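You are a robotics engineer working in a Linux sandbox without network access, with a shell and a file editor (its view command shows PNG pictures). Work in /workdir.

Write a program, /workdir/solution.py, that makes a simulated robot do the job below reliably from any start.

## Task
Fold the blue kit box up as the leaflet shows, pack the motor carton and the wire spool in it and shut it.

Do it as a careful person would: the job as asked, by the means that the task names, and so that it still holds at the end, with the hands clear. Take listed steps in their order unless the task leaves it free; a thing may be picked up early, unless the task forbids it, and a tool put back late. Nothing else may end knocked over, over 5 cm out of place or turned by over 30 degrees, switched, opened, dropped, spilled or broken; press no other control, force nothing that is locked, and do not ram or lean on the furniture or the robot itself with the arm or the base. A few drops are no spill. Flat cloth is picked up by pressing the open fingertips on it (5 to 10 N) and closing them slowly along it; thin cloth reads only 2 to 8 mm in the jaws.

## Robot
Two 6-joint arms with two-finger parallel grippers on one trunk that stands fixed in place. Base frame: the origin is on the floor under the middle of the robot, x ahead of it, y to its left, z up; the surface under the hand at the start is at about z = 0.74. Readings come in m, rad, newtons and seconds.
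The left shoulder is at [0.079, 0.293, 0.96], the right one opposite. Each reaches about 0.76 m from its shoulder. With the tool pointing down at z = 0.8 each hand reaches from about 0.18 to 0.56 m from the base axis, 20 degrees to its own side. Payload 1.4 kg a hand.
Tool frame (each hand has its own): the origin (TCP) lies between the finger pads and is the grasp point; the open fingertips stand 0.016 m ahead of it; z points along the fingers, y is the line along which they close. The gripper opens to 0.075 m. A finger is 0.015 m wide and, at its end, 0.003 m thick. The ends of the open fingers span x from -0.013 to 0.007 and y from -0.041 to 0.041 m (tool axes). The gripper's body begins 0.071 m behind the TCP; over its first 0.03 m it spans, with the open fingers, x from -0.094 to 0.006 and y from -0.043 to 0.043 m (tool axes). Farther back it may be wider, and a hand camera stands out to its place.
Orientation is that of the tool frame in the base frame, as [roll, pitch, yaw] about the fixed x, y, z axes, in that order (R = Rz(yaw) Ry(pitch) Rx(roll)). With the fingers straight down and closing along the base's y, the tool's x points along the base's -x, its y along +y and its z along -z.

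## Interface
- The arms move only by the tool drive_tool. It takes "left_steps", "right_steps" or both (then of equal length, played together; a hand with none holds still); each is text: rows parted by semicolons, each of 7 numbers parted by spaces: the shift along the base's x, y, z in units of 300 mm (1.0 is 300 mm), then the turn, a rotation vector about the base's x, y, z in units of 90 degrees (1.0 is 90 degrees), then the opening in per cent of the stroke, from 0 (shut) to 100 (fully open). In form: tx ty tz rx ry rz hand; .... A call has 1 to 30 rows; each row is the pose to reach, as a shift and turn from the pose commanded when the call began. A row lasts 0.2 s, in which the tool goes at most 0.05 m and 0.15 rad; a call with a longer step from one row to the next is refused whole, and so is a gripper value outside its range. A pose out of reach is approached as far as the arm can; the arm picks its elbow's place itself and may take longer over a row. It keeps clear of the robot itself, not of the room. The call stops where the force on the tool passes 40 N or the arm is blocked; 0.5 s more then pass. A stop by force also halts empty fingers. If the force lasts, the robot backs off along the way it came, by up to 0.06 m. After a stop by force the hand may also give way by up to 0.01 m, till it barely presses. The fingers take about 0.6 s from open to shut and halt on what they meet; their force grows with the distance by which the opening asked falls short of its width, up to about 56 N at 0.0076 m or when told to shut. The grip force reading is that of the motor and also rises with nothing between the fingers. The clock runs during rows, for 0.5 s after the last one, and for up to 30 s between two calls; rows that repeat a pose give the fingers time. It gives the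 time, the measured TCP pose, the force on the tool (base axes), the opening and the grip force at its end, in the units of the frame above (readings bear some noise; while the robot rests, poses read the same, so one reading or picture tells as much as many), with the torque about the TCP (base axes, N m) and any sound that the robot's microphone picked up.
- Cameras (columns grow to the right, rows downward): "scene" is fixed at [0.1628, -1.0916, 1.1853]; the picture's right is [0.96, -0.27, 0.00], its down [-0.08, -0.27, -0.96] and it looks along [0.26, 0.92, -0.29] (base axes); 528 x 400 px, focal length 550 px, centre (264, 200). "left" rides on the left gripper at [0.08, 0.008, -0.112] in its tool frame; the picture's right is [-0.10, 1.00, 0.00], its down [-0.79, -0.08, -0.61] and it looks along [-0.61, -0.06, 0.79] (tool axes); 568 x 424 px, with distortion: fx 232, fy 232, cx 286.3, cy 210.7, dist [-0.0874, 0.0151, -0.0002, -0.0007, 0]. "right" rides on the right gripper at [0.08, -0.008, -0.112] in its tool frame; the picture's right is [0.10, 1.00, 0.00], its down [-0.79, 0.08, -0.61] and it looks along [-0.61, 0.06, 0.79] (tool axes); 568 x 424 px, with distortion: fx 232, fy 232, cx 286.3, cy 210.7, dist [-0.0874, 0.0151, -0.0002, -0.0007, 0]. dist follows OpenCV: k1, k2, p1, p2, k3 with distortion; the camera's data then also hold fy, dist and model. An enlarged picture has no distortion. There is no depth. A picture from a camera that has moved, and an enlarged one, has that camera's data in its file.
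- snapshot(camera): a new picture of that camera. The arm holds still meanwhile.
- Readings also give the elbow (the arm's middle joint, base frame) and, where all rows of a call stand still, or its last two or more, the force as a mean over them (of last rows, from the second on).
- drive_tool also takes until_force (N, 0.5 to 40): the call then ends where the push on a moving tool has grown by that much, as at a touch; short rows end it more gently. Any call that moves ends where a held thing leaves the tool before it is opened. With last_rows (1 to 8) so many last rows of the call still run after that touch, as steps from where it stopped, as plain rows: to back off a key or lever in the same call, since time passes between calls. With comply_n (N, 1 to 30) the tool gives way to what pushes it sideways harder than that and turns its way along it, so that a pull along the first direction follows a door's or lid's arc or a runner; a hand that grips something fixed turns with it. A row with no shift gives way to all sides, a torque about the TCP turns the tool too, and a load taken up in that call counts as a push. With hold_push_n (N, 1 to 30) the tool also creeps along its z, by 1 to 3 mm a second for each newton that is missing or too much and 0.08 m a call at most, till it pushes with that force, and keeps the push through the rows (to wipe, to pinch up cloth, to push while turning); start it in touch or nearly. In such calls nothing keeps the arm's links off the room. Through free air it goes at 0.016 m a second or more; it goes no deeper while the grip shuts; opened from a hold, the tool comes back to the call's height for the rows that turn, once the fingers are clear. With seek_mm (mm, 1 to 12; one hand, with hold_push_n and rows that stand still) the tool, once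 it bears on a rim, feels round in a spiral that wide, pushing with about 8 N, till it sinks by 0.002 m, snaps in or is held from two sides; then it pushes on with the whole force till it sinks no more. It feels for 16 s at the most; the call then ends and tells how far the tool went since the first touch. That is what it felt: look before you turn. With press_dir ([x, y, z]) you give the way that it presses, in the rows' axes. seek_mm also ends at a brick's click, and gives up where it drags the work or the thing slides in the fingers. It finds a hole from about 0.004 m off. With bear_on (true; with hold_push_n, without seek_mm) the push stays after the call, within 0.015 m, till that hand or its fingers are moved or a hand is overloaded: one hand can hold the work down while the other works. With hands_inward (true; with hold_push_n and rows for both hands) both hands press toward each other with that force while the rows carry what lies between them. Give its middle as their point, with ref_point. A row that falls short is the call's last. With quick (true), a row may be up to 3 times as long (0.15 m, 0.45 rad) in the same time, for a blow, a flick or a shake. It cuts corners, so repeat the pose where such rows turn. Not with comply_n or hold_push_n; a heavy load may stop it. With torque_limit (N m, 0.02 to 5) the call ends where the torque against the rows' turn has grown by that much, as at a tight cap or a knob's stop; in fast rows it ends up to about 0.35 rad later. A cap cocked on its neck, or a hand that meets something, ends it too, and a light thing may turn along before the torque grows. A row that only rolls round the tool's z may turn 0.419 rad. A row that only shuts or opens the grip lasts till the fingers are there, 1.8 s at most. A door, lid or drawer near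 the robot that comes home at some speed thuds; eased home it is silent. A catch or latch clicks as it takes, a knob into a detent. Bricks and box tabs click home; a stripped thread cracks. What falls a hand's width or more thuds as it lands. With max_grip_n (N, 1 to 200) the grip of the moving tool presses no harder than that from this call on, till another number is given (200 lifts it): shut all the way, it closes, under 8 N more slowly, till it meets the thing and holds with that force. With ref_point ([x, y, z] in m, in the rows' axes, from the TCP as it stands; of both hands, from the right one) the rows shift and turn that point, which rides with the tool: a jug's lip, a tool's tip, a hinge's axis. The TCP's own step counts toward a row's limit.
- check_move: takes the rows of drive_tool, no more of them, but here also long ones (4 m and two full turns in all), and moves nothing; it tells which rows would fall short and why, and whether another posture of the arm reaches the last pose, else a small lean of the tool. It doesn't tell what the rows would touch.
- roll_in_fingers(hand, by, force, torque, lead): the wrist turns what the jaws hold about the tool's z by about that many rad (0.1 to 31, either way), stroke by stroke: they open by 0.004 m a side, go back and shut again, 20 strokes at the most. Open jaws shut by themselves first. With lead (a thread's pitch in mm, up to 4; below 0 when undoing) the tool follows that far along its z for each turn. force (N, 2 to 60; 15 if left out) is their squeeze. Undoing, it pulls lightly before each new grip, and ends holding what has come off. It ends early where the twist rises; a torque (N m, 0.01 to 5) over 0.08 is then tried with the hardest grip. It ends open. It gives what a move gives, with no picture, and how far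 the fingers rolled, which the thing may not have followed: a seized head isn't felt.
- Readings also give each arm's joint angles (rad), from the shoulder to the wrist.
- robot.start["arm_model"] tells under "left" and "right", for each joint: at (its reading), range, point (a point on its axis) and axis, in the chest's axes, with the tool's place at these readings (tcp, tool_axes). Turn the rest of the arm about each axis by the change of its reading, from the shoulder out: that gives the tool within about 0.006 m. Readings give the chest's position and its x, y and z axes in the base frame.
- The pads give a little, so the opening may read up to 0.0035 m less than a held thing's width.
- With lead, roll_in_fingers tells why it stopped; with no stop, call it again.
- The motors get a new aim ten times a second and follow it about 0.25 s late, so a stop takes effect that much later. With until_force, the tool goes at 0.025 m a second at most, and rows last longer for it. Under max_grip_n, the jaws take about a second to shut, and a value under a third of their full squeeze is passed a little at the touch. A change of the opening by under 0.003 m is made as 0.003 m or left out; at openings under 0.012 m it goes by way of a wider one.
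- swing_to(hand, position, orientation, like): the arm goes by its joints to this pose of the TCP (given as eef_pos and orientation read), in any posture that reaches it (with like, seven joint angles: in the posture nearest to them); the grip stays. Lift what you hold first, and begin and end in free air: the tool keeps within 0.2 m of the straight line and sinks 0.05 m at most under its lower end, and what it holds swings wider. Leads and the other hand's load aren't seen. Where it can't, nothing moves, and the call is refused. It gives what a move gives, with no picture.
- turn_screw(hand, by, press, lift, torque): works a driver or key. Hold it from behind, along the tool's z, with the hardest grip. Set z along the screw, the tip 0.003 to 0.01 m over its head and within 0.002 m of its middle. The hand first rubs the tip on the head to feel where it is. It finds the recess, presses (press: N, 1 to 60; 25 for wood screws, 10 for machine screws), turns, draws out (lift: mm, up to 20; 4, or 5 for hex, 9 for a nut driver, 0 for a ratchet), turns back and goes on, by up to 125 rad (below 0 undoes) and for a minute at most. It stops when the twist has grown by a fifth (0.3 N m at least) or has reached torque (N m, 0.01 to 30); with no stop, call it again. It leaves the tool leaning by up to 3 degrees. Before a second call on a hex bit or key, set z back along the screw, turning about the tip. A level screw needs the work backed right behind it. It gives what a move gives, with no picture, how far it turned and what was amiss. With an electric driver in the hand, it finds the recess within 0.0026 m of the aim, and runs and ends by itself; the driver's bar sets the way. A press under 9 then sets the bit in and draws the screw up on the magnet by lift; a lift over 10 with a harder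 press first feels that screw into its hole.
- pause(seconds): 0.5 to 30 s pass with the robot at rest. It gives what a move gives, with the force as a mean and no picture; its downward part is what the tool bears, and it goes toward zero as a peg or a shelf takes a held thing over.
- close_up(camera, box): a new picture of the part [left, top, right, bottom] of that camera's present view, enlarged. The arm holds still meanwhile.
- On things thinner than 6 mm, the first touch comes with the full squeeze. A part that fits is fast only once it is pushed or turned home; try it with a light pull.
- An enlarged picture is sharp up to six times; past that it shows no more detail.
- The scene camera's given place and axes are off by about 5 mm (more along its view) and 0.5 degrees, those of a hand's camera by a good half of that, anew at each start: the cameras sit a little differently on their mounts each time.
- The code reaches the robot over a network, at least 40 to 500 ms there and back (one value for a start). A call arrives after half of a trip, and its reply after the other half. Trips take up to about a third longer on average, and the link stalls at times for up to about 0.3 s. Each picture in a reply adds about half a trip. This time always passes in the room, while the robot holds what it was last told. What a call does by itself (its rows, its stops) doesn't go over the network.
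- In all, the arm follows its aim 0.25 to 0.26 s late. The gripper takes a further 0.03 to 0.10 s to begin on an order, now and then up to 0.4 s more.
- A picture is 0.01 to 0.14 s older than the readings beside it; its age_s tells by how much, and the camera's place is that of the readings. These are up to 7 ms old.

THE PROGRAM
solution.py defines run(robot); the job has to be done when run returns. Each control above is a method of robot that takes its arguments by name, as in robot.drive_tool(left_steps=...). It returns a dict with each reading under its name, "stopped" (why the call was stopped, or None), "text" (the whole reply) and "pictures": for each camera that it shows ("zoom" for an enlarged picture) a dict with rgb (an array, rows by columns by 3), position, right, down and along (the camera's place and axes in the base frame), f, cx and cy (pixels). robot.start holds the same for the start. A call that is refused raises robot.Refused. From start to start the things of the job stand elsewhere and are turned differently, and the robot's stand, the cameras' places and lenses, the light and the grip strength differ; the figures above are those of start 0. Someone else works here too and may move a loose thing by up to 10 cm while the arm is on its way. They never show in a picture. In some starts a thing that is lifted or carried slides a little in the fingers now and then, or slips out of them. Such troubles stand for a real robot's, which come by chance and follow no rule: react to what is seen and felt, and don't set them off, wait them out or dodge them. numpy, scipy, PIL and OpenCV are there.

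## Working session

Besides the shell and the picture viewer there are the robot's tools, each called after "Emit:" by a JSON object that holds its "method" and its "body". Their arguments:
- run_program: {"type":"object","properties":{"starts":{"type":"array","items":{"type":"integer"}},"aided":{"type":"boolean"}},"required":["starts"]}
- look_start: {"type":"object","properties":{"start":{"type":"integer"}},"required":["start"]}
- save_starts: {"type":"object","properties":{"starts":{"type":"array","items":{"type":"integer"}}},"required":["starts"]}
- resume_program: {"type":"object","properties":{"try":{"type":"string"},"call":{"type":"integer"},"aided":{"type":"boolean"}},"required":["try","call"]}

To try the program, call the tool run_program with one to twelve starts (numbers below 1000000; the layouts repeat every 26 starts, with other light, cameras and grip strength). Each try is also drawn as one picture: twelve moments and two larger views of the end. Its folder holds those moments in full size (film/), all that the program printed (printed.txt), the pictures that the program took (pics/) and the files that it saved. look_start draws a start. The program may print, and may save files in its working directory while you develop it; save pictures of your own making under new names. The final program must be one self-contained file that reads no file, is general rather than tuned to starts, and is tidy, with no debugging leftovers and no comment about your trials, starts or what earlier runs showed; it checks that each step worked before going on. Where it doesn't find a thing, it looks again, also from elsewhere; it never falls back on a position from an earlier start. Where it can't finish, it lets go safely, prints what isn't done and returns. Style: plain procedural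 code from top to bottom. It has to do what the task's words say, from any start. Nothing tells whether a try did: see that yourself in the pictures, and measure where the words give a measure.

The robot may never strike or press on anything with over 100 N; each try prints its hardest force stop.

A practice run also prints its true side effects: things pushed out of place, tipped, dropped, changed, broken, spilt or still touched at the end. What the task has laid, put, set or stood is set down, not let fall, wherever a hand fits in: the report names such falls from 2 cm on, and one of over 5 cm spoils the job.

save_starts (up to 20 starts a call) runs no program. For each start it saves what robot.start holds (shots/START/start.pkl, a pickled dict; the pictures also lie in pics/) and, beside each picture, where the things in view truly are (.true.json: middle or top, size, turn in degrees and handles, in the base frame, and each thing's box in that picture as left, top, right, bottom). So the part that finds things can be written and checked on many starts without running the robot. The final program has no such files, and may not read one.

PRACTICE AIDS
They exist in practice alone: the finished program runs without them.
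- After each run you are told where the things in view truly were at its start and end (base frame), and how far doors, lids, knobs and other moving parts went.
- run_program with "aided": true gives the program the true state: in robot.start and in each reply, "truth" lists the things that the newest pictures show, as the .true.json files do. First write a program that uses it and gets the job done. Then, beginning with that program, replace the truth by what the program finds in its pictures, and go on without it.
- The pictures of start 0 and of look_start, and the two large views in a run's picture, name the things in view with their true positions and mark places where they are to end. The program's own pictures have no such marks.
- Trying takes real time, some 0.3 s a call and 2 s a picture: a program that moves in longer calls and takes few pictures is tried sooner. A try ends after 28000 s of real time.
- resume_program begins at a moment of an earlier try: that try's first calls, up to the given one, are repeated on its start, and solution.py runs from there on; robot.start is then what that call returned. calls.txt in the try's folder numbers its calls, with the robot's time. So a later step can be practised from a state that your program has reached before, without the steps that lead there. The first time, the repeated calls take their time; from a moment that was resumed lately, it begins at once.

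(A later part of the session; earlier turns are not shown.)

```bash
cd /workdir; cat src/e_steps.py
```

```text
# ---------------------------------------------------------------- the steps

# Places of the box, as x, y and heading, at which the arms can reach what each step needs.
LENGTHWISE = 385, 0, 0
CROSSWISE = 405, -20, 88
LID_TO_LEFT_ARM = 430, -55, 103
LID_AWAY = 420, -60, 55


def find_blank():
    for hand in HAND:
        park(hand)
    found = 0
    for hand in HAND:
        for x, y, wedge in ((440, 50, 0), (440, -30, -50), (480, 120, 20), (400, -100, 0)):
            travel(hand, viewpoint(np.array([x, y * hand, TABLE]), wedge * hand, 20, -45 * hand, 340))
            if look(hand, moved=3 if found else 60, tipped=0, distance=190, angle=70):
                found += 1
                if found % 2 == 0:
                    break
        park(hand)
    return found >= 3


def set_aside(name):
    """Move an item out of the way of the blank, close over the table."""
    hand, spot = ITEMS[name].hand, ITEMS[name].aside
    locate(name)
    if length(S.items[name][:2] - spot) > 45 and pick(name):
        put(name, over_table(hand, spot, 19), over_table(hand, spot, 3))
        locate(name)
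    park(hand)
    return length(S.items[name][:2] - spot) <= 45


def lay_straight():
    """Drag the blank into place with a fingertip on each of its sides."""
    inspect(RIGHT, tipped=0)
    if not is_at(LENGTHWISE):
        park(RIGHT)
        start, way = S.state[-3:].copy(), LENGTHWISE - S.state[-3:]
        spots = {hand: (np.array([-55, 108 * hand, 0]), np.eye(3), 0) for hand in HAND}
        axes = {hand: over_table(hand, to_base(spots[hand])[0], 0, lean=10)[1] for hand in HAND}

        def fingers(share, height):
            place = start + way * [min(1, 1.5 * share), min(1, 1.5 * share), share]
            return {hand: [(carried(spots[hand], place)[0] + height * Z, axes[hand], 0)] for hand in HAND}

        for hand, poses in fingers(0, 60).items():
            travel(hand, poses[0])
        move_together(fingers(0, 12))
        move_together(fingers(0, -4), step=8)
        count = int(max(length(way[:2]) / 15, abs(way[2]) / 7)) + 1
        for share in np.minimum(1, np.arange(1, count + 5) / count):
            move_together(fingers(share, -4), step=10)
            errors = [correct(hand, fingers(share, -4)[hand][0], (1, 1, 0), 0.7, 30) for hand in HAND]
            if share == 1 and max(errors) < 4:
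                break
        for hand in HAND:
            relax(hand)
        move_together({hand: [shifted(fingertip(hand), height * Z, 0) for height in (2, 70)] for hand in HAND})
        S.state[-3:] = LENGTHWISE
        park(LEFT)
        inspect(RIGHT, tipped=0, moved=20)
    return is_at(LENGTHWISE)


def calibrate():
    """Look at the blank in many postures, which tells how each arm departs from its readings."""
    views = ((0, 15, -45), (55, 25, -20), (10, 45, -90), (-60, 45, -130), (-140, 30, -45), (-100, 20, -90),
             (-90, 40, 10), (-20, 35, 40))
    found = {}
    for hand in (RIGHT, LEFT):
        found[hand] = 0
        for wedge, lean, towards in views:
            travel(hand, viewpoint(box_frame()[1] + 20 * U, wedge * hand, lean, towards * hand))
            found[hand] += look(hand, moved=0.1, tipped=0)
        park(hand)
    return min(found.values()) >= 5


def lever_blank():
    """With the left side held down, catch the right edge on a finger pad and flick it up, so that it stays raised."""
    def finger(v, z):
        axes = upright(0, 10, 90)
        return np.array([-20, v, z]) + 38.7 * axes[:, 1], axes, STROKE

    travel(RIGHT, finger(-155, 45))
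    move(RIGHT, finger(-145, -6), step=8)
    move(RIGHT, finger(-110, -4), step=4)
    arc = [finger(86.5 - 216.5 * cos(a) + 20 * cos(a / 2), 4 + 216.5 * sin(a) - 20 * sin(a / 2))
           for a in (10, 21, 33, 42)]
    move(RIGHT, *arc, *arc[-1:] * 5, *arc[-2::-1], finger(-150, 45), step=145, quick=True)
    move(RIGHT, finger(-150, 90))
    inspect(RIGHT, tipped=4)


def side_pose(side, angle):
    return on_panel(HAND[side] + " side", angle, 5, 16, U, 25)


def take_side(side):
    name = HAND[side] + " side"
    if S.angles[name] < 40:
        return 32 * scoop(side, name, 5, U, 43)
    grasp(side, side_pose(side, S.angles[name]))
    return S.angles[name] * holds_card(side)


def fold_right_side():
    """Fold the right side up; lifting the blank by it first also starts the left side's crease."""
    inspect(LEFT, "left side", "right side")
    if not hold_down(LEFT, (-10, 112, CARD), 29):
        return False
    if S.angles["right side"] < 10:
        lever_blank()
    if not take_side(RIGHT):
        return False

    def lifted(tilt, angle):
        return shifted(side_pose(RIGHT, angle), 173 * np.array([0, 1 - cos(tilt), sin(tilt)]))

    move(RIGHT, *(lifted(*pair) for pair in ((10, 40), (20, 50), (30, 60), (36, 70))), dwell=2)
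    withdraw(LEFT)
    move(RIGHT, *(lifted(*pair) for pair in ((24, 70), (12, 75), (0, 80))))
    overfold(RIGHT, "right side", lambda angle: side_pose(RIGHT, angle), 80, 140, 80, 7)
    S.angles["left side"] = 16
    park(RIGHT)
    inspect(LEFT, "right side", "left side")
    return S.angles["right side"] > 70 and S.angles["left side"] > 8


def fold_left_side():
    park(LEFT)
    inspect(RIGHT, "left side")
    if not hold_down(RIGHT, (10, -40, CARD), 21):
        return False
    angle = take_side(LEFT)
    if not angle:
        return False
    withdraw(RIGHT)
    overfold(LEFT, "left side", lambda angle: side_pose(LEFT, angle), angle, 140, 80, 7)
    park(LEFT)
    inspect(RIGHT, "left side")
    return S.angles["left side"] > 70


def square_side(side):
    """Fold a side still farther with the other hand, which reaches it from across the base."""
    name, hand = HAND[side] + " side", -side
    park(side)
    inspect(hand, name)

    def pose_at(angle):
        return on_panel(name, angle, -10, 24, U, np.interp(angle, [80, 140], [18, 4]))

    grasp(hand, pose_at(S.angles[name]))
    if not holds_card(hand):
        return False
    overfold(hand, name, pose_at, S.angles[name], 152, 86, 4)
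    inspect(hand, name)
    return S.angles[name] > 76


def roll_flap(hand, name, along, radius, toward, first, last, flip=False, slant=90):
    """Pinch an ear or a wing with the fingers along its crease, and fold it by rolling the wrist."""
    def pose_at(angle):
        return on_panel(name, angle, along, radius, toward, slant, flip=flip)

    first = max(first, S.angles[name])
    grasp(hand, (pose_at(S.angles[name])[0], pose_at(first)[1], 0), 40 + (first - S.angles[name]) / 2.5, 75)
    if not holds_card(hand):
        return False
    overfold(hand, name, pose_at, first, last, 0.58 * last)
    return True


def fold_front_ear(side):
    name = HAND[side] + " front ear"
    inspect(-side, name)
    if not hold_down(-side, (150, -55 * side, CARD), 21):
        return False
    if not roll_flap(side, name, 106 * side, 35, -side * V, 36, 160, slant=100):
        return False
    inspect(side, name)
    withdraw(-side)
    return S.angles[name] > 84


def turn_crosswise():
    """Turn the box by its right side; tipping it forward meanwhile starts the front wall's crease."""
    park(LEFT)
    inspect(RIGHT, "front")

    def pose_at(angle):
        return on_panel("right side", angle, -10, 16, U, 12)

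    angle = S.angles["right side"]
    grasp(RIGHT, pose_at(angle))
    if not holds_card(RIGHT):
        return False
    relax(RIGHT)
    way = ((10, 0), (18, 0.1), (20, 0.3), (20, 0.5), (20, 0.7), (22, 0.85), (27, 1))
    poses = [carried(pitched(pose_at(angle + share * (95 - angle)), pitch), CROSSWISE, share) for pitch, share in way]
    move(RIGHT, *poses)
    correct(RIGHT, poses[-1], (1, 1, 0))
    S.state[-3:] = CROSSWISE
    move(RIGHT, pitched(pose_at(95), 27), dwell=2)
    move(RIGHT, *(pitched(pose_at(95), pitch) for pitch in (15, 7, 0)))
    let_go(RIGHT, 40)
    S.angles["front"] = 10
    inspect(RIGHT, "front", moved=20)
    return is_at(CROSSWISE, 25, 7) and S.angles["front"] > 6


def crease_front_wall():
    """Raise the front wall by the inner wall's edge, then fold the inner wall over."""
    def pose_at(front, inner):
        return on_panel("inner", inner - 8, 10, 14, -V, 28, others={"front": front, "top": 8})

    inspect(LEFT, "front")
    if not hold_down(LEFT, (55, 0, CARD), 33, upright(-80, 45, -165)):
        return False
    if S.angles["front"] + S.angles["inner"] < 40:
        scoop(RIGHT, "inner", 10, -V, 44.5)
    else:
        grasp(RIGHT, pose_at(S.angles["front"], S.angles["top"] + S.angles["inner"]))
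    if not holds_card(RIGHT):
        return False
    relax(RIGHT)
    move(RIGHT, *(shifted(pose_at(angle, 12), angle / 7 * U) for angle in (30, 50, 70, 90, 98)), dwell=3)
    move(RIGHT, pose_at(80, 10), pose_at(58, 10), shifted(pose_at(40, 45), -5 * Z),
         shifted(pose_at(22, 80), (-4, 0, -10)))
    withdraw(LEFT)
    move(RIGHT, *(shifted(pose_at(front, inner), -14 * Z) for front, inner in ((10, 115), (4, 145))), dwell=3)
    move(RIGHT, *(shifted(pose_at(front, inner), (front / 12, 0, -10)) for front, inner in
                  ((25, 115), (45, 92), (65, 75), (84, 60))), dwell=3)
    move(RIGHT, pose_at(65, 66), pose_at(48, 70))
    let_go(RIGHT)
    S.angles.update(front=45, top=2, inner=68)
    inspect(RIGHT, "front", "inner")
    return S.angles["front"] > 32 and S.angles["top"] + S.angles["inner"] > 50


def lock_front_wall():
    """Curl the wall over the ears between the open jaws, then press its top down until the tabs click home."""
    def straddle(u, z, lean, gap):
        axes = upright(-90, lean, 0)
        return np.array([u, -35, z]) - gap / 2 * axes[:, 1], axes, gap

    inspect(LEFT)
    if not hold_down(LEFT, (55, 0, CARD), 33, upright(-80, 45, -165)):
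        return False
    travel(RIGHT, straddle(-130, 120, 46, 54))
    move(RIGHT, straddle(-125, 62, 46, 54))
    for row in ((-100, 62, 46, 54), (-80, 61, 46, 54), (-60, 60, 46, 54), (-41, 52, 46, 54), (-41, 46, 42, 50), (-42.5, 40.5, 37, 45),
                (-44, 35, 32, 40), (-47.5, 29.5, 27, 35), (-51, 25, 22, 30), (-55, 21, 17, 25), (-61.5, 16, 7, 17),
                (-67, 14, 0, 11)):
        settle(RIGHT, straddle(*row), 3.5, limit=45, step=20)
    set_jaws(RIGHT, 0, 1)
    relax(RIGHT)
    move(RIGHT, shifted(fingertip(RIGHT), -8 * Z, 0), dwell=1, max_grip_n=3)
    if DEVSTOP: return True
    rise(LEFT)
    S.angles.update({"front": 90, "top": 70, "inner": 110, "left side": 88, "right side": 88,
                     "left front ear": 90, "right front ear": 90})
    if not S.clicks:
        point, axes = np.array([-73, 62, 47]), upright(165, 45, -90)
        beside = np.array([10, 140, 120]), upright(-150, 45, -120), 0
        move(LEFT, beside)
        travel(LEFT, (point + 75 * Z, axes, 0))
        look(LEFT, tipped=1)
        press(LEFT, point, axes, 45)
        for grip, depth in ((1, 45), (1, 58), (1, 70)):
            correct(LEFT, (point, axes, 0), (1, 1, 0))
            if not S.clicks:
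                move(LEFT, (point - depth * Z, axes, 0), step=8)
                set_jaws(RIGHT, 0, 2.4, max_grip_n=grip)
        rise(LEFT)
        move(LEFT, beside)
    park(LEFT)
    let_go(RIGHT, 40, 85)
    S.angles.update(top=82, inner=98)
    inspect(RIGHT)
    return S.clicks > 0


def fold_back_ear(side):
    name = HAND[side] + " back ear"
    park(LEFT)
    inspect(RIGHT, name)
    if not hold_down(RIGHT, (-62, 10, 44), 28, upright(-90, 50, 0)):
        return False
    if not roll_flap(LEFT, name, 106.5 * side, 36 if side == LEFT else 41, -side * V, 20 * (side == LEFT), 162,
                     flip=side == RIGHT):
        return False
    inspect(LEFT, name)
    rise(RIGHT, 100)
    return S.angles[name] > 84


def behind_lid(angle, radius):
    """The left fingertip on the outside of the lid, where that and the back wall stand in one plane."""
    point = np.array([76.5 + radius * cos(angle) + 7 * sin(angle), 10, 1.5 + radius * sin(angle) - 7 * cos(angle)])
    return point, upright(-90, 90 - min(angle + 27, 60), 180), 0


def reach_under_lid():
    pose = behind_lid(9, 172)
    travel(LEFT, shifted(pose, (95, 0, 130)))
    move(LEFT, shifted(pose, (80, 0, 12)), shifted(pose, (50, 0, 3)), pose)


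def raise_back_wall():
    """Tip the box forward, so that a finger gets under the lid, and push lid and back wall upright."""
    park(LEFT)
    if not take_box(LID_TO_LEFT_ARM):
        return False
    inspect(LEFT, "back", aim=(80, 0, 40))
    move(RIGHT, pitched(WALL_GRIP, 16))
    reach_under_lid()
    move(RIGHT, shifted(WALL_GRIP, -14 * Z))
    arc = ((25, 180), (45, 190), (70, 190), (85, 170), (92, 140), (98, 120), (106, 110))
    move(LEFT, *(behind_lid(*pair) for pair in arc), step=20, dwell=4)
    move(LEFT, *(behind_lid(*pair) for pair in ((90, 150), (70, 200), (60, 260))))
    S.angles.update(back=42, lid=7)
    inspect(LEFT, "back", aim=(100, 0, 90))
    return S.angles["back"] > 28


def fold_wing(side):
    name = HAND[side] + " wing"
    if not roll_flap(LEFT, name, 228, 24, -U, 15 * (side == LEFT), 150):
        return False
    inspect(LEFT, name, aim=(100, 0, 90))
    return S.angles[name] > 76


def fold_lid_flap():
    """Bring the lid down by its flap, fold that over against the table, and raise the lid again."""
    def pose_at(back, flap, lid=0):
        return on_panel("flap", flap, 25, 16, -V, 15, others={"back": back, "lid": lid})

    back, flap = S.angles["back"], S.angles["flap"]
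    grasp(LEFT, pose_at(back, flap, S.angles["lid"]))
    if not holds_card(LEFT):
        return False
    relax(LEFT)
    move(LEFT, *(pose_at(back * (1 - share), flap + share * (80 - flap)) for share in (0.25, 0.5, 0.75, 1)))
    move(LEFT, *(shifted(pose_at(0, angle), -5 * Z) for angle in steps(80, 139)), dwell=4)
    move(LEFT, pose_at(0, 110), pose_at(5, 85), pose_at(20, 80), pose_at(48, 76), dwell=3)
    move(LEFT, pose_at(26, 80))
    let_go(LEFT)
    S.angles.update(back=20, lid=6, flap=77)
    inspect(LEFT, "back", "flap", aim=(100, 0, 60))
    return S.angles["flap"] > 62


def move_box(place):
    park(LEFT)
    if S.arm[RIGHT].command[2] == 0 and 6 < jaw_gap(RIGHT) < 13:
        let_go(RIGHT, 40, 85)
    take_box(place)
    let_go(RIGHT, 40, 85)
    inspect(RIGHT)
    return is_at(place, 20, 6)


def pack(name):
    """Carry an item close over the table, lift it just over the wall and set it down in the box."""
    hand = ITEMS[name].hand
    inspect(hand)
    park(-hand)
    if not pick(name):
        return False
    spot, outside = ((10, 35, 0), (0, 150, 0)) if hand == LEFT else ((-5, -38, 0), (-135, -38, 0))
    rotation, origin = box_frame()
    spot, outside, wedge = origin + rotation @ spot, origin + rotation @ outside, S.state[-1] - 90
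    put(name, *(over_table(hand, point, height, wedge)
                for point, height in ((outside, 19), (outside, 62), (spot, 62), (spot, 5))))
    travel(hand, backed(over_table(hand, spot, 0, gap=STROKE), 150))
    place = find_item(hand, name, spot, 40, CARD)
    park(hand)
    return place is not None


def on_lid(angle):
    """The left fingertip on the middle of the lid, where the back wall is upright."""
    point = np.array([76.5 - 80 * sin(angle) + 6 * cos(angle), 10, 45 + 80 * cos(angle) + 6 * sin(angle)])
    return point, upright(-90, 90 - min(50 + 0.6 * angle, 75), 180), 0


def on_flap(lid, flap):
    """The right fingertip on the outside of the lid's flap."""
    rotation, shift = fold({**S.angles, "back": 90, "lid": lid, "flap": flap})["flap"]
    return rotation @ [283, 10, -4] + shift, upright(-90, 45, 0), 0


def lid_angle():
    """How far the lid is down, going by the height of the left fingertip on it."""
    return np.degrees(np.arccos(np.clip((fingertip(LEFT)[0][2] - 50.5) / 80, -1, 1)))


def shut_lid():
    """Push the lid over with the left hand, while the right one stops the box and then tucks the flap in."""
    inspect(RIGHT, "back")
    stop = np.array([-85, 10, 6]), upright(-90, 25, 0), 0
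    travel(RIGHT, shifted(stop, (-15, 0, 80)))
    move(RIGHT, shifted(stop, (-8, 0, 8)))
    settle(RIGHT, stop)
    reach_under_lid()
    move(LEFT, *(behind_lid(*pair) for pair in ((30, 172), (50, 172), (70, 170), (85, 150), (92, 130))), step=20)
    move(LEFT, *(shifted(on_lid(angle), -angle / 6 * U) for angle in (10, 25, 40, 55, 65)), step=15)
    move(RIGHT, shifted(stop, (-20, 0, 14)), (np.array([-115, 10, 70]), upright(-90, 45, 0), 0))
    settle(LEFT, on_lid(68), 2.5, (0.3, 0, 1), 30)
    S.angles.update({"back": 90, "lid": lid_angle(), "left wing": 86, "right wing": 86})
    look(RIGHT, tipped=1)
    for flap in (70, 88, 100, 108):
        settle(RIGHT, on_flap(lid_angle(), flap), 3, limit=30, step=10)
    for _ in range(8):
        angle = min(lid_angle() + 4, 82)
        poses = {LEFT: [on_lid(angle)], RIGHT: [on_flap(angle, 105)]}
        move_together(poses, step=6)
        correct(LEFT, poses[LEFT][0], (0, 0, 1), limit=45)
        correct(RIGHT, poses[RIGHT][0], gain=0.6, limit=30)
        if lid_angle() > 78:
            break
    relax(RIGHT)
    away = fingertip(RIGHT)
    move(RIGHT, shifted(away, (-15, 0, 14), 0), shifted(away, (-55, 0, 60), 0), step=10)
    for angle in (84, 87, 90, 92, 92, 92):
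        if lid_angle() < 91:
            S.arm[LEFT].bias[2] *= 0.8
            move(LEFT, on_lid(angle), step=5)
            correct(LEFT, on_lid(angle), (0, 0, 1), 0.6, 45)
    wait(LEFT, 3)
    withdraw(LEFT)
    S.angles.update(lid=90, flap=88)
    inspect(RIGHT, "lid")
    park(RIGHT)
    return S.angles["lid"] > 85


STEPS = [
    ("find the blank", find_blank),
    ("move the carton out of the way", lambda: set_aside("carton")),
    ("move the spool out of the way", lambda: set_aside("spool")),
    ("lay the blank straight", lay_straight),
    ("calibrate the hands", calibrate),
    ("fold the right side up", fold_right_side),
    ("fold the left side up", fold_left_side),
    ("square the right side", lambda: square_side(RIGHT)),
    ("square the left side", lambda: square_side(LEFT)),
    ("fold the left front ear in", lambda: fold_front_ear(LEFT)),
    ("fold the right front ear in", lambda: fold_front_ear(RIGHT)),
    ("turn the box", turn_crosswise),
    ("fold the front wall up", crease_front_wall),
    ("roll the front wall over and lock it", lock_front_wall),
    ("fold the left back ear in", lambda: fold_back_ear(LEFT)),
    ("fold the right back ear in", lambda: fold_back_ear(RIGHT)),
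    ("fold the back wall up", raise_back_wall),
    ("fold the left wing", lambda: fold_wing(LEFT)),
    ("fold the right wing", lambda: fold_wing(RIGHT)),
    ("fold the lid's flap", fold_lid_flap),
    ("turn the box for packing", lambda: move_box(LID_AWAY)),
    ("pack the carton", lambda: pack("carton")),
    ("pack the spool", lambda: pack("spool")),
    ("turn the box for shutting", lambda: move_box(LID_TO_LEFT_ARM)),
    ("shut the lid", shut_lid),
]


def clear_hands():
    """Let go of whatever is held, and take both hands off the work."""
    for hand in HAND:
        if jaw_gap(hand) > 1 and S.arm[hand].command[2] == 0:
            let_go(hand, min(STROKE, jaw_gap(hand) + 25))
        withdraw(hand)


def attempt(step):
    for _ in range(3):
        if step():
            return True
        clear_hands()
    return False


def run(robot):
    begin(robot)
    for number, (_, step) in enumerate(STEPS):
        try:
            done = attempt(step)
        except (Unfinished, robot.Refused) as reason:
            print(f"Stopped: {reason}")
            clear_hands()
            done = False
        if not done:
            print("Not done: " + "; ".join(text for text, _ in STEPS[number:]))
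            return
    print("The box is folded, packed and shut.")
```

```bash
cd /workdir; cat src/c_see.py; cat dev/b.sh; cat dev/harness.py; cat dev/lg.sh; cat dev/x1.py
```

```text
# ---------------------------------------------------------------- seeing

def project(picture, points):
    """Pixels of points given in the camera's axes."""
    x, y = (points[..., i] / np.maximum(points[..., 2], 1) for i in range(2))
    k1, k2, p1, p2 = picture["dist"][:4]
    square = np.minimum(x * x + y * y, 4)
    radial = 1 + k1 * square + k2 * square * square
    x, y = (x * radial + 2 * p1 * x * y + p2 * (square + 2 * x * x),
            y * radial + 2 * p2 * x * y + p1 * (square + 2 * y * y))
    return np.stack([picture["cx"] + picture["f"] * x, picture["cy"] + picture["f"] * y], -1) - 0.5


def rays(picture, pixels):
    flat = (np.asarray(pixels, float) + 0.5 - [picture["cx"], picture["cy"]]) / picture["f"]
    flat = cv2.undistortPointsIter(flat.reshape(-1, 1, 2), np.eye(3), np.array(picture["dist"], float),
                                   None, None, (cv2.TERM_CRITERIA_COUNT, 12, 0))
    return np.insert(flat.reshape(-1, 2), 2, 1, 1)


def sample(image, pixels, outside=0):
    pixels = pixels.astype("f4")
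    return cv2.remap(image, pixels[..., 0], pixels[..., 1], cv2.INTER_LINEAR, borderValue=outside)


def hand_hulls(gap):
    """Convex pieces of a gripper in tool axes, each given by sections of (z, least x, most x, least y, most y)."""
    pieces = [[(z, -95, 9, -45, 45) for z in (-58, -85)], [(z, -75, -14, -30, 30) for z in (-80, -200)]]
    for side in (1, -1):
        inner = side * gap / 2
        finger = [(z, x, 7, inner, inner + side * thick) for z, x, thick in
                  ((17, -8, 3), (-10, -34, 7), (-45, -70, 24), (-66, -95, 25))]
        pieces += [finger[i:i + 2] for i in range(3)]
    return [np.array([(x, y, z) for z, *span in piece for x in span[:2] for y in span[2:]]) for piece in pieces]


def camera_pose(hand, picture, errors):
    """The true axes and place of the camera that took a picture, in base axes."""
    arm = S.arm[hand]
    axes, place = camera_frame(picture)
    tool = axes @ arm.camera_axes.T
    shift, rotation = pose_error(hand, joints(hand), errors)
    mounted = rotation @ tool @ from_rotvec(errors[9:12])
    return (mounted @ arm.camera_axes,
            place - tool @ arm.camera + shift + rotation @ tool @ errors[6:9] + mounted @ arm.camera)


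def take_picture(hand):
    """A picture with its measures of blue and the mask of what the two grippers hide."""
    picture = dict(S.robot.snapshot(camera=HAND[hand])["pictures"][HAND[hand]])
    rgb = picture["rgb"].astype("f4")
    blue = rgb @ np.float32([-0.25, -0.75, 1])
    picture["blue"] = cv2.GaussianBlur(blue, (0, 0), 0.6)
    picture["share"] = cv2.GaussianBlur(blue, (0, 0), 0.8) / (cv2.GaussianBlur(rgb[..., 2], (0, 0), 0.8) + 12)
    picture["hidden"] = hidden = np.zeros(blue.shape, "f4")
    axes, place = camera_pose(hand, picture, S.state[ERRORS[hand]])
    for other in HAND:
        tip, tool, gap = to_base(fingertip(other))
        for hull in hand_hulls(gap):
            points = (hull[:, None] + (hull - hull[:, None]) * np.linspace(0, 1, 5)[:, None, None, None]).reshape(-1, 3)
            points = ((points - TIP) @ tool.T + tip - place) @ axes
            points = points[(points[:, 2] > 10) & (length(points[:, :2]) < 2 * points[:, 2])]
            if len(points) > 2:
                outline = cv2.convexHull(np.round(project(picture, points)).astype(np.int32))
                cv2.fillPoly(hidden, [outline], 1)
                cv2.polylines(hidden, [outline], True, 1, 8)
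    return picture


def box_in_camera(hand, picture, state):
    axes, place = camera_pose(hand, picture, state[ERRORS[hand]])
    rotation, origin = box_frame(state[-3:])
    return axes.T @ rotation, axes.T @ (origin - place)


def cast(angles, origin, directions):
    """The panel that each ray meets first, and whether it meets one of its printed faces."""
    nearest, number = np.full(len(directions), np.inf), np.full(len(directions), -1)
    on_face = np.zeros(len(directions), bool)
    for i, (panel, (rotation, shift)) in enumerate(zip(PANELS.values(), fold(angles).values())):
        start, way = rotation.T @ (origin - shift), directions @ rotation
        normals = np.vstack([Z, -Z, np.insert(panel.normals, 2, 0, 1)])
        slope = way @ normals.T + 1e-12
        depth = (np.r_[CARD / 2, CARD / 2, panel.offsets] - normals @ start) / slope
        entries = np.where(slope < 0, depth, -np.inf)
        entry = entries.max(1)
        hit = (entry > 0) & (entry < np.minimum(nearest, np.where(slope > 0, depth, np.inf).min(1)))
        face = entries.argmax(1) < 2
        for slot in [] if panel.parent else SLOTS:
            spot = (start + way * entry[:, None])[:, :2]
            face &= ~((spot > slot.min(0)) & (spot < slot.max(0))).all(1)
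        nearest[hit], number[hit], on_face[hit] = entry[hit], i, face[hit]
    return number, on_face


def visible_rims(picture, rotation, shift, angles, chosen=slice(None)):
    """Rim points where blue should meet something else: their place, pixel, outward direction and panel."""
    samples = RIM_SAMPLES[chosen]
    numbers, faces = samples[:, 0].astype(int), samples[:, 1:2]
    points, axes = folded_points(angles, numbers, np.c_[samples[:, 2:4], faces * CARD / 2])
    eye, seen = -rotation.T @ shift, points @ rotation.T + shift
    pixels = project(picture, seen)
    facing = ((eye - points) * axes[:, :, 2] * faces).sum(1) > 0.12 * length(seen)
    keep = (facing & (length(seen[:, :2]) < 1.9 * seen[:, 2]) & (pixels > 3).all(1)
            & (pixels < np.array(picture["blue"].shape[::-1]) - 4).all(1))
    points, pixels, numbers, faces = points[keep], pixels[keep], numbers[keep], faces[keep]
    if not keep.any():
        return points, pixels, pixels, numbers
    rims = np.einsum("nij,nj->ni", axes[keep, :, :2], samples[keep, 4:])
    along = project(picture, (points + rims) @ rotation.T + shift) - pixels
    outward = along[:, ::-1] * [-1, 1] * faces / (length(along)[:, None] + 1e-9)
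    probes = np.vstack([pixels + distance * outward for distance in (-1.2, 0.6, 1.6)])
    met, on_face = (part.reshape(3, -1) for part in cast(angles, eye, rays(picture, probes) @ rotation))
    keep = (met[0] == numbers) & on_face[0] & ~on_face[1:].any(0) & (sample(picture["hidden"], pixels[None])[0] == 0)
    return points[keep], pixels[keep], outward[keep], numbers[keep]


def find_rims(picture, pixels, outward, reach):
    """How far outward from each pixel the blue really ends, and whether such an edge was found."""
    steps = np.arange(-reach - 2, reach + 2.1, 0.5)
    lines = pixels[:, None] + steps[:, None] * outward[:, None]
    blue, share = sample(picture["blue"], lines), sample(picture["share"], lines)
    hidden = sample(picture["hidden"], lines, 1)
    drop, inside = blue[:, 2:-6] - blue[:, 6:-2], share[:, :-8]
    good = (inside > 0.2) & (np.minimum(share[:, 8:], share[:, 6:-2]) < 0.6 * inside) & (drop > 4)
    good &= (hidden[:, 8:] + hidden[:, :-8] == 0) & (drop >= np.roll(drop, 1, 1)) & (drop > np.roll(drop, -1, 1))
    score = good * np.minimum(drop / np.maximum(blue[:, :-8], 8), 0.7) / (1 + (steps[4:-4] / reach) ** 2)
    row, best = np.arange(len(pixels)), score[:, 1:-1].argmax(1) + 1
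    before, peak, after = (drop[row, best + i] for i in (-1, 0, 1))
    offset = 0.25 * (after - before) / np.maximum(2 * peak - before - after, 1e-3)
    return steps[4:-4][best] + np.clip(offset, -0.5, 0.5), score[row, best] > 0.1


def fit_box(picture, rotation, shift, angles, spread, free, reaches):
    """Fit the box's pose in the camera, and the angles of the `free` panels, to the rims in a picture.

    `spread` is the covariance of the pose beforehand; `free` gives the spread of each angle.
    """
    angles, change = dict(angles), np.zeros(6 + len(free))
    prior = np.diag(np.r_[np.zeros(6), 1 / np.radians(list(free.values())) ** 2])
    prior[:6, :6] = np.linalg.inv(spread)
    for reach in reaches:
        points, pixels, outward, numbers = visible_rims(picture, rotation, shift, angles)
        if len(points) < 20:
            return SimpleNamespace(count=0, quality=0, change=change[:6])
        offsets, found = find_rims(picture, pixels, outward, reach)
        slope = np.stack([((project(picture, (points + axis) @ rotation.T + shift) - pixels) * outward).sum(1)
                          for axis in (U, V, Z)], 1)
        columns, places = [slope, np.cross(points, slope)], fold(angles)
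        for name in free:
            panel, (axes, origin) = PANELS[name], places[name]
            carried = np.array([name in other.chain for other in PANELS.values()])[numbers]
            motion = np.cross(axes @ panel.axis, points - axes @ panel.point - origin)
            columns.append((carried * (motion * slope).sum(1))[:, None])
        jacobian, step = np.hstack(columns), np.zeros(len(change))
        for i in range(6):
            misfit = (offsets - jacobian @ step) / max(0.7, 0.5 * reach * 0.7 ** i)
            weights = found / ((1 + misfit ** 2) * max(1, reach / 3)) ** 2
            information = jacobian.T @ (jacobian * weights[:, None]) + prior
            step = np.linalg.solve(information, jacobian.T @ (weights * offsets) - prior @ change)
        rotation, shift, change = rotation @ from_rotvec(step[3:6]), shift + rotation @ step[:3], change + step
        angles.update({name: angles[name] + np.degrees(bend) for name, bend in zip(free, step[6:])})
    matched = found & (np.abs(offsets - jacobian @ step) < 1.2)
    return SimpleNamespace(rotation=rotation, shift=shift, angles=angles, change=change[:6], count=matched.sum(),
                           quality=matched.mean(), spread=np.linalg.inv(information)[:6, :6])


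def scan_angle(picture, fit, name):
    """The angle at which a panel, with all that hangs on it, matches the picture best."""
    chosen = np.array([name in panel.chain for panel in PANELS.values()])[RIM_SAMPLES[:, 0].astype(int)]
    tried, scores = np.arange(-6, 115, 3.0), []
    for angle in tried:
        _, pixels, outward, _ = visible_rims(picture, fit.rotation, fit.shift, {**fit.angles, name: angle}, chosen)
        found = find_rims(picture, pixels, outward, 3)[1] if len(pixels) else np.zeros(0)
        scores.append(np.sum(found - 0.4) - 0.03 * abs(angle - S.angles[name]))
    return tried[np.argmax(scores)]


def search_box(hand, picture, distance, angle):
    """The place within this distance and angle of the expected one at which the box covers the most blue."""
    points = folded_points(S.angles, FACE_SAMPLES[:, 0], np.insert(FACE_SAMPLES[:, 1:], 2, 0, 1))[0]
    axes, eye = camera_pose(hand, picture, S.state[ERRORS[hand]])
    blue = np.where(picture["hidden"] > 0, 0.4, picture["share"] > 0.2).astype("f4")
    best = S.state[-3:]
    for step, part in ((16, 3), (4, 1)):
        grid = np.mgrid[-distance:distance + 1:step, -distance:distance + 1:step, :1].reshape(3, -1).T
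        candidates = []
        for heading in best[2] + np.arange(-angle, angle + 0.1, step / 2.5):
            rotation, origin = box_frame([*best[:2], heading])
            seen = ((points[::part] @ rotation.T + origin - eye) @ axes + (grid @ axes)[:, None]).astype("f4")
            scores = sample(blue, project(picture, seen), 0.4).mean(1)
            candidates.append((scores.max(), *(origin + grid[scores.argmax()])[:2], heading))
        best, distance, angle = np.array(max(candidates)[1:]), 20, 8
    return best


def match_box(hand, picture, place, moved, tipped, unknown):
    """Fit the box to a picture, starting from a place; gives the fit and the filter's state after it."""
    state, covariance = np.r_[S.state[:-3], place], S.covariance.copy()
    covariance[-3:, -3:] += np.diag([moved, moved, moved / 2.5]) ** 2
    rotation, shift = box_in_camera(hand, picture, state)
    jacobian = np.zeros((6, len(state)))
    for i in np.r_[ERRORS[hand], 44:47]:
        moved_rotation, moved_shift = box_in_camera(hand, picture, state + 1e-4 * (np.arange(47) == i))
        jacobian[:, i] = np.r_[rotation.T @ (moved_shift - shift), to_rotvec(rotation.T @ moved_rotation)] / 1e-4
    noise = np.array([0.6, 0.6, 0.45, 0.0025, 0.0025, 0.0025]) + tipped * np.array([0, 0, 1.5, 0.017, 0.017, 0])
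    spread = jacobian @ covariance @ jacobian.T + np.diag(noise ** 2)
    free = {name: 8 if abs(angle) > 3 else 2 for name, angle in list(S.angles.items())[1:]}
    fit = fit_box(picture, rotation, shift, S.angles, spread, free, (24, 16, 10, 6, 4, 3, 2))
    if fit.count and unknown:
        for name in unknown:
            fit.angles[name] = scan_angle(picture, fit, name)
        change, fit = fit.change, fit_box(picture, fit.rotation, fit.shift, fit.angles, spread, free, (6, 4, 3, 2))
        fit.change = fit.change + change
    gain = covariance @ jacobian.T @ np.linalg.inv(spread)
    fit.trusted = fit.count > 60 and fit.quality > 0.5 and fit.change @ np.linalg.solve(spread, fit.change) < 40
    if fit.trusted:
        fit.state, fit.covariance = state + gain @ fit.change, covariance - gain @ (spread - fit.spread) @ gain.T
    return fit


def look(hand, *unknown, moved=10, tipped=0.3, distance=130, angle=45):
    """Find the box in this hand's picture; that also refines the arm's errors and the panels' angles.

    The box may have moved by about `moved`, and tipped by `tipped`; the `unknown` panels may be at any angle.
    """
    picture = take_picture(hand)
    fit = match_box(hand, picture, S.state[-3:], moved, tipped, unknown)
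    if not fit.trusted or fit.quality < 0.7:
        other = match_box(hand, picture, search_box(hand, picture, distance, angle), 25, tipped, unknown)
        if other.trusted and (not fit.trusted or other.count > 1.15 * fit.count):
            fit = other
    if fit.trusted:
        S.state, S.covariance, S.angles = fit.state, fit.covariance, fit.angles
    return fit.trusted


def item_pattern(name, heading):
    """An item's colour measure seen from above, at 2 mm a pixel: a green disc, or a yellow label with a dark stripe."""
    x, y = np.mgrid[-48:49:2, -48:49:2]
    if name == "spool":
        return np.clip((25.5 - np.hypot(x, y)) / 3, 0, 1).astype("f4")
    along, across = x * cos(heading) + y * sin(heading), y * cos(heading) - x * sin(heading)
    inside = np.clip((1 - np.maximum(np.abs(along) - 35, np.abs(across) - 22.5)) / 2, 0, 1)
    return (inside * np.clip((across + 9) / 2, -1, 1)).astype("f4")


def find_item(hand, name, near, distance, floor=0):
    """Look for an item within a distance of a point; gives its x, y and heading in base axes, or None."""
    picture, item = take_picture(hand), ITEMS[name]
    red, green, blue = cv2.GaussianBlur(picture["rgb"].astype("f4"), (0, 0), 0.7).transpose(2, 0, 1)
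    if name == "spool":
        colour = np.clip((green - np.maximum(red, blue)) / (green + 15), 0, 0.4) ** 1.5
    else:
        colour = (green - blue) / (red + 15)
    span = np.arange(-distance - 48, distance + 49, 2)
    grid = np.stack(np.meshgrid(near[0] + span, near[1] + span, TABLE + floor + item.seen_at, indexing="ij"), -1)
    axes, eye = camera_pose(hand, picture, S.state[ERRORS[hand]])
    points = (grid[:, :, 0] - eye) @ axes
    pixels = project(picture, points)
    unseen = (sample(picture["hidden"], pixels, 1) > 0) | (length(points[..., :2]) > 1.8 * points[..., 2])
    plan = sample(colour, pixels)
    plain = unseen | (sample(picture["share"], pixels) > 0.2)
    plan[plain] = np.median(plan[~plain]) if (~plain).any() else 0
    # An item is whole in view, and stands out in its colour from all that lies around it.
    smooth = cv2.GaussianBlur(plan, (0, 0), 4)
    ring = cv2.circle(np.zeros((71, 71), "u1"), (35, 35), item.ring // 2, 1)
    alone = cv2.dilate(smooth, np.ones((9, 9), "u1")) - cv2.dilate(smooth, ring)
    covered = [cv2.filter2D(unseen.astype("f4"), -1, part / part.sum()) for part in (np.ones((29, 29)), ring)]
    likely = ((alone > item.contrast) & (covered[0] < 0.05) & (covered[1] < 0.25))[24:-24, 24:-24]
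    matches = []
    for heading in range(0, 1 if name == "spool" else 360, 4):
        score = cv2.matchTemplate(plan, item_pattern(name, heading), cv2.TM_CCOEFF_NORMED) * likely
        i, j = np.unravel_index(score.argmax(), score.shape)
        matches.append((score[i, j], *grid[i + 24, j + 24, 0, :2], heading, alone[i + 24, j + 24]))
    S.match = max(matches)
    return np.array(max(matches)[1:4]) if max(matches)[0] > item.likeness else None
# usage: b.sh STOP TRIES [run stage] [extra.py]   builds the dev program;  b.sh final builds the final one
cd /workdir
python - "$@" <<'P'
import sys,glob,pickle
src="\n\n".join(open(f).read() for f in sorted(glob.glob('src/[a-y]_*.py')))
a=sys.argv[1:]
if a[0]!='final':
    extra=''
    if a[-1].endswith('.py'): extra=open(a.pop()).read()
    res=(a[2],int(a[3])) if len(a)>2 else None
    src+="\nSTOP=%d; TRIES=%d; RESUME=%r\n"%(int(a[0]),int(a[1]),res)+open('dev/harness.py').read()+"\n"+extra
    if res and res[1]<=40: print('resume',res[0],'call',pickle.load(open('runs/%s/stage%02d.pkl'%res,'rb'))[2])
else:
    src=src.replace("    S.match = max(matches)\n","")
compile(src,'s','exec'); open('solution.py','w').write(src)
P
# ---- dev harness
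import pickle, time, sys, traceback
np.set_printoptions(precision=1, suppress=True, linewidth=220)
_LOG = open('log.txt', 'w'); _T = {}; _N = [0]
_SH = {'left side':'sL','right side':'sR','left front ear':'feL','right front ear':'feR','left back ear':'beL','right back ear':'beR','front':'fr','top':'top','inner':'in','back':'bk','flap':'flap','lid':'lid','left wing':'wL','right wing':'wR'}
_TN = {'front wall':'front','wall top':'top','inner wall':'inner','back wall':'back','lid flap':'flap','left lid wing':'left wing','right lid wing':'right wing'}
def say(*a): print(*a, file=_LOG, flush=True)
class _Robot:
    def __init__(s, r): s.r = r; s.start = r.start; s.Refused = r.Refused; s.up(r.start)
    def up(s, rep):
        for t in rep.get('truth', []): _T[t['name']] = t
        _T['fresh'] = [t['name'] for t in rep.get('truth', [])]
    def __getattr__(s, k):
        def f(**kw):
            _N[0] += 1; rep = getattr(s.r, k)(**kw); s.up(rep)
            if k == 'drive_tool':
                odd = [l for l in rep['text'].split('\n') if ': [' not in l and not l.startswith(('time','left_','right_','truth'))]
                if odd: say('   !', _N[0], ' | '.join(odd)[:200])
            return rep
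        return f
def _true():
    A = {_TN.get(k[13:], k[13:]): t['now'] for k, t in _T.items() if k != 'fresh' and 'now' in t and k in _T['fresh']}
    t = _T.get('blue kit box')
    return (None, A, 0) if t is None else (np.r_[np.array(t['centre'][:2]) * 1e3, wrap(t['yaw'] + 90)], A, t['tilt'])
def _state():
    p, A, tilt = _true()
    if p is None: return ''
    d = p - S.state[-3:] - getattr(S, 'off', 0); d[:2] = (box_frame()[0].T @ np.r_[d[:2], 0])[:2]
    last = getattr(S, 'lastA', {}); ch = {k: a for k, a in A.items() if abs(a - last.get(k, 0)) >= 1.5}; S.lastA = {**last, **ch}
    return 'box(%.0f,%.0f,%.0f,t%.0f) ' % (*d, tilt) + ' '.join('%s=%.0f' % (_SH[k], a) for k, a in ch.items())
sys.path.insert(0, '/workdir/dev'); from coll import clearance
def _gap():
    g = clearance(forward, joints(LEFT), joints(RIGHT)); return 'GAP %.0f' % g if g < 20 else ''
_mt = move_together
def move_together(paths, **o):
    low = {h: min(inverse(h, *motor_pose(h, p, joints(h))[0][:2], joints(h))[1] for p in ps[-1:] + ps[:1]) for h, ps in paths.items()}
    ok = _mt(paths, **o)
    for h, ps in paths.items():
        say(' ', _N[0], HAND[h][0], '%.0f %.0f %.0f' % tuple(ps[-1][0]), '> %.0f %.0f %.0f' % tuple(fingertip(h)[0]), 'b%.0f,%.0f,%.0f' % tuple(box_frame()[0].T @ S.arm[h].bias) if length(S.arm[h].bias) > 0 else '',
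            'F%.0f,%.0f,%.0f' % tuple(box_frame()[0].T @ reading(h, 'force')), 'g%.0f' % jaw_gap(h), _state(), '' if ok else 'CUT', 'REACH %.2f' % low[h] if low[h] < 0.04 else '', _gap())
    return ok
_tr = travel
def travel(h, pose, **o):
    mg = inverse(h, *motor_pose(h, pose)[0][:2])[1]; ok = _tr(h, pose, **o)
    say(' ', _N[0], HAND[h][0], 'travel %.0f %.0f %.0f' % tuple(pose[0]), '> %.0f %.0f %.0f' % tuple(fingertip(h)[0]), _state(), '' if ok else 'CUT', 'REACH %.2f' % mg if mg < 0.04 else '', _gap())
    return ok
_dr = drive; _CALLS = open('calls.pkl', 'wb')
def drive(*a, **o):
    ok = _dr(*a, **o); pickle.dump((_N[0], pickle.dumps({k: v for k, v in vars(S).items() if k != 'robot'})), _CALLS); _CALLS.flush(); return ok
_sj = set_jaws
def set_jaws(h, gap, *a, **o):
    ok = _sj(h, gap, *a, **o); say(' ', _N[0], HAND[h][0], 'jaws %.0f > %.1f' % (gap, jaw_gap(h)), _state()); return ok
_mb = match_box; _F = []
def match_box(*a):
    f = _mb(*a); _F.append('%d/%.2f%s' % (f.count, f.quality, '' if f.trusted else '?')); return f
_lk = look
def look(h, *unknown, **o):
    _F.clear(); n = _N[0] + 1; keep = {k: v for k, v in vars(S).items() if k != 'robot'}
    keep = pickle.dumps((keep, h, unknown, o, n)); t0 = time.process_time()
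    ok = _lk(h, *unknown, **o); p, A, tilt = _true(); e = ''
    pickle.dump((keep, p, A), _LOOKS); _LOOKS.flush()
    if p is not None:
        if o.get('moved') == 0.1: S.off = p - S.state[-3:]
        e = 'err %s ' % (S.state[-3:] - p + getattr(S, 'off', 0)) + ' '.join('%s %.0f/%.0f' % (_SH[k], S.angles[k], a) for k, a in A.items() if abs(S.angles[k] - a) > 3 or k in unknown)
    else: e = ' '.join('%s %.0f' % (_SH[k], S.angles[k]) for k in unknown)
    say('LOOK', n, HAND[h][0], *_F, 'ok' if ok else 'FAILED', S.state[-3:], e, 'cpu%.1f' % (time.process_time() - t0))
    return ok
_fi = find_item
def find_item(h, name, *a):
    r = _fi(h, name, *a); t = _T.get('motor carton' if name == 'carton' else 'wire spool')
    say('ITEM', _N[0], name, r, '%.2f c%.2f' % (S.match[0], S.match[4]), 'true %s z%.0f t%s' % (np.r_[np.array(t['centre'][:2]) * 1e3, t['yaw']] - getattr(S, 'off', 0), t['centre'][2] * 1e3, t['tilt']) if t else '')
    return r
def zoom(point=(0, 0, 30), size=350):
    c = S.scene; d = to_base((np.array(point, float), np.eye(3), 0))[0] / 1e3 - c['position']; z = d @ c['along']
    u = c['cx'] + c['f'] * (d @ c['right']) / z; v = c['cy'] + c['f'] * (d @ c['down']) / z; w = c['f'] * size / 1e3 / z / 2; hh = w * 400 / 528
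    S.robot.close_up(camera='scene', box=[int(max(0, u - w)), int(max(0, v - hh)), int(min(528, u + w)), int(min(400, v + hh))])
_LOOKS = open('looks.pkl', 'wb')
def run(robot):
    r = _Robot(robot); first = 0; t0 = time.time()
    if RESUME:
        if RESUME[1] > 40:
            f = open('/workdir/runs/%s/calls.pkl' % RESUME[0], 'rb')
            while _N[0] != RESUME[1]: _N[0], keep = pickle.load(f)
            keep = pickle.loads(keep); first = STOP - 1; STEPS[first] = ('exp', exp)
        else: keep, first, _N[0] = pickle.load(open('/workdir/runs/%s/stage%02d.pkl' % RESUME, 'rb'))
        vars(S).update(keep); S.robot = r
        S.reply = {**S.reply, **{k: v for k, v in robot.start.items() if k.startswith(('left', 'right'))}}
    else:
        begin(r); S.scene = {k: v for k, v in robot.start['pictures']['scene'].items() if k != 'rgb'}
        S.reply = {k: v for k, v in S.reply.items() if k != 'pictures'}
    summary = []
    for number, (text, step) in list(enumerate(STEPS))[first:STOP]:
        pickle.dump(({k: v for k, v in vars(S).items() if k != 'robot'}, number, _N[0]), open('stage%02d.pkl' % number, 'wb'))
        say('#### stage', number, text, 'call', _N[0], 'time', S.reply['time'], 'real %.0f' % (time.time() - t0)); tries = [0]
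        def counted():
            tries[0] += 1
            if tries[0] > 1: say('#### again', number, 'call', _N[0])
            if tries[0] > TRIES: raise Unfinished('dev limit')
            return step()
        try: done = attempt(counted)
        except Exception as e:
            say(traceback.format_exc()); print('stage', number, repr(e)[:150]); done = False
        if tries[0] > 1: summary.append('%d x%d' % (number, tries[0]))
        if not done: print('FAILED stage', number, text, 'call', _N[0]); break
    else:
        number += 1
        pickle.dump(({k: v for k, v in vars(S).items() if k != 'robot'}, number, _N[0]), open('stage%02d.pkl' % number, 'wb'))
    say('#### end', number, 'call', _N[0], 'time', S.reply['time'], 'real %.0f' % (time.time() - t0))
    print('end', number, 'calls', _N[0], 'retries', summary)
# lg.sh [run-glob] [from-stage] [to-stage]
d=$(ls -d /workdir/runs/${1:-*}* | tail -1); sed -n "/#### stage ${2:-[0-9]*} /,/#### stage ${3:-99} /p" $d/log.txt | grep -v '^  File\|^    [a-zr~^]\|^      \|^Traceback' | sed 's/  */ /g; s/box(\(-\?[01],\)\{3\}t0)//' | cut -c1-170
DEVSTOP=1
```

```bash
cd /workdir; ls runs | tail -12; ls runs/070_start14 runs/070_start14/film; sh dev/lg.sh 070 300 320
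```

```text
059_start14
060_start14
061_start14
062_start14
063_start14
064_start14
065_start14
066_start14
067_start14
068_start14
069_start14
070_start14
runs/070_start14:
calls.pkl
calls.txt
film
film.png
log.txt
looks.pkl
pics
printed.txt
solution.py
stage12.pkl
stage13.pkl
stage14.pkl

runs/070_start14/film:
00_431s.png
01_431s.png
02_455s.png
03_455s.png
04_480s.png
05_480s.png
06_505s.png
07_505s.png
08_533s.png
09_533s.png
10_534s.png
11_534s.png
```

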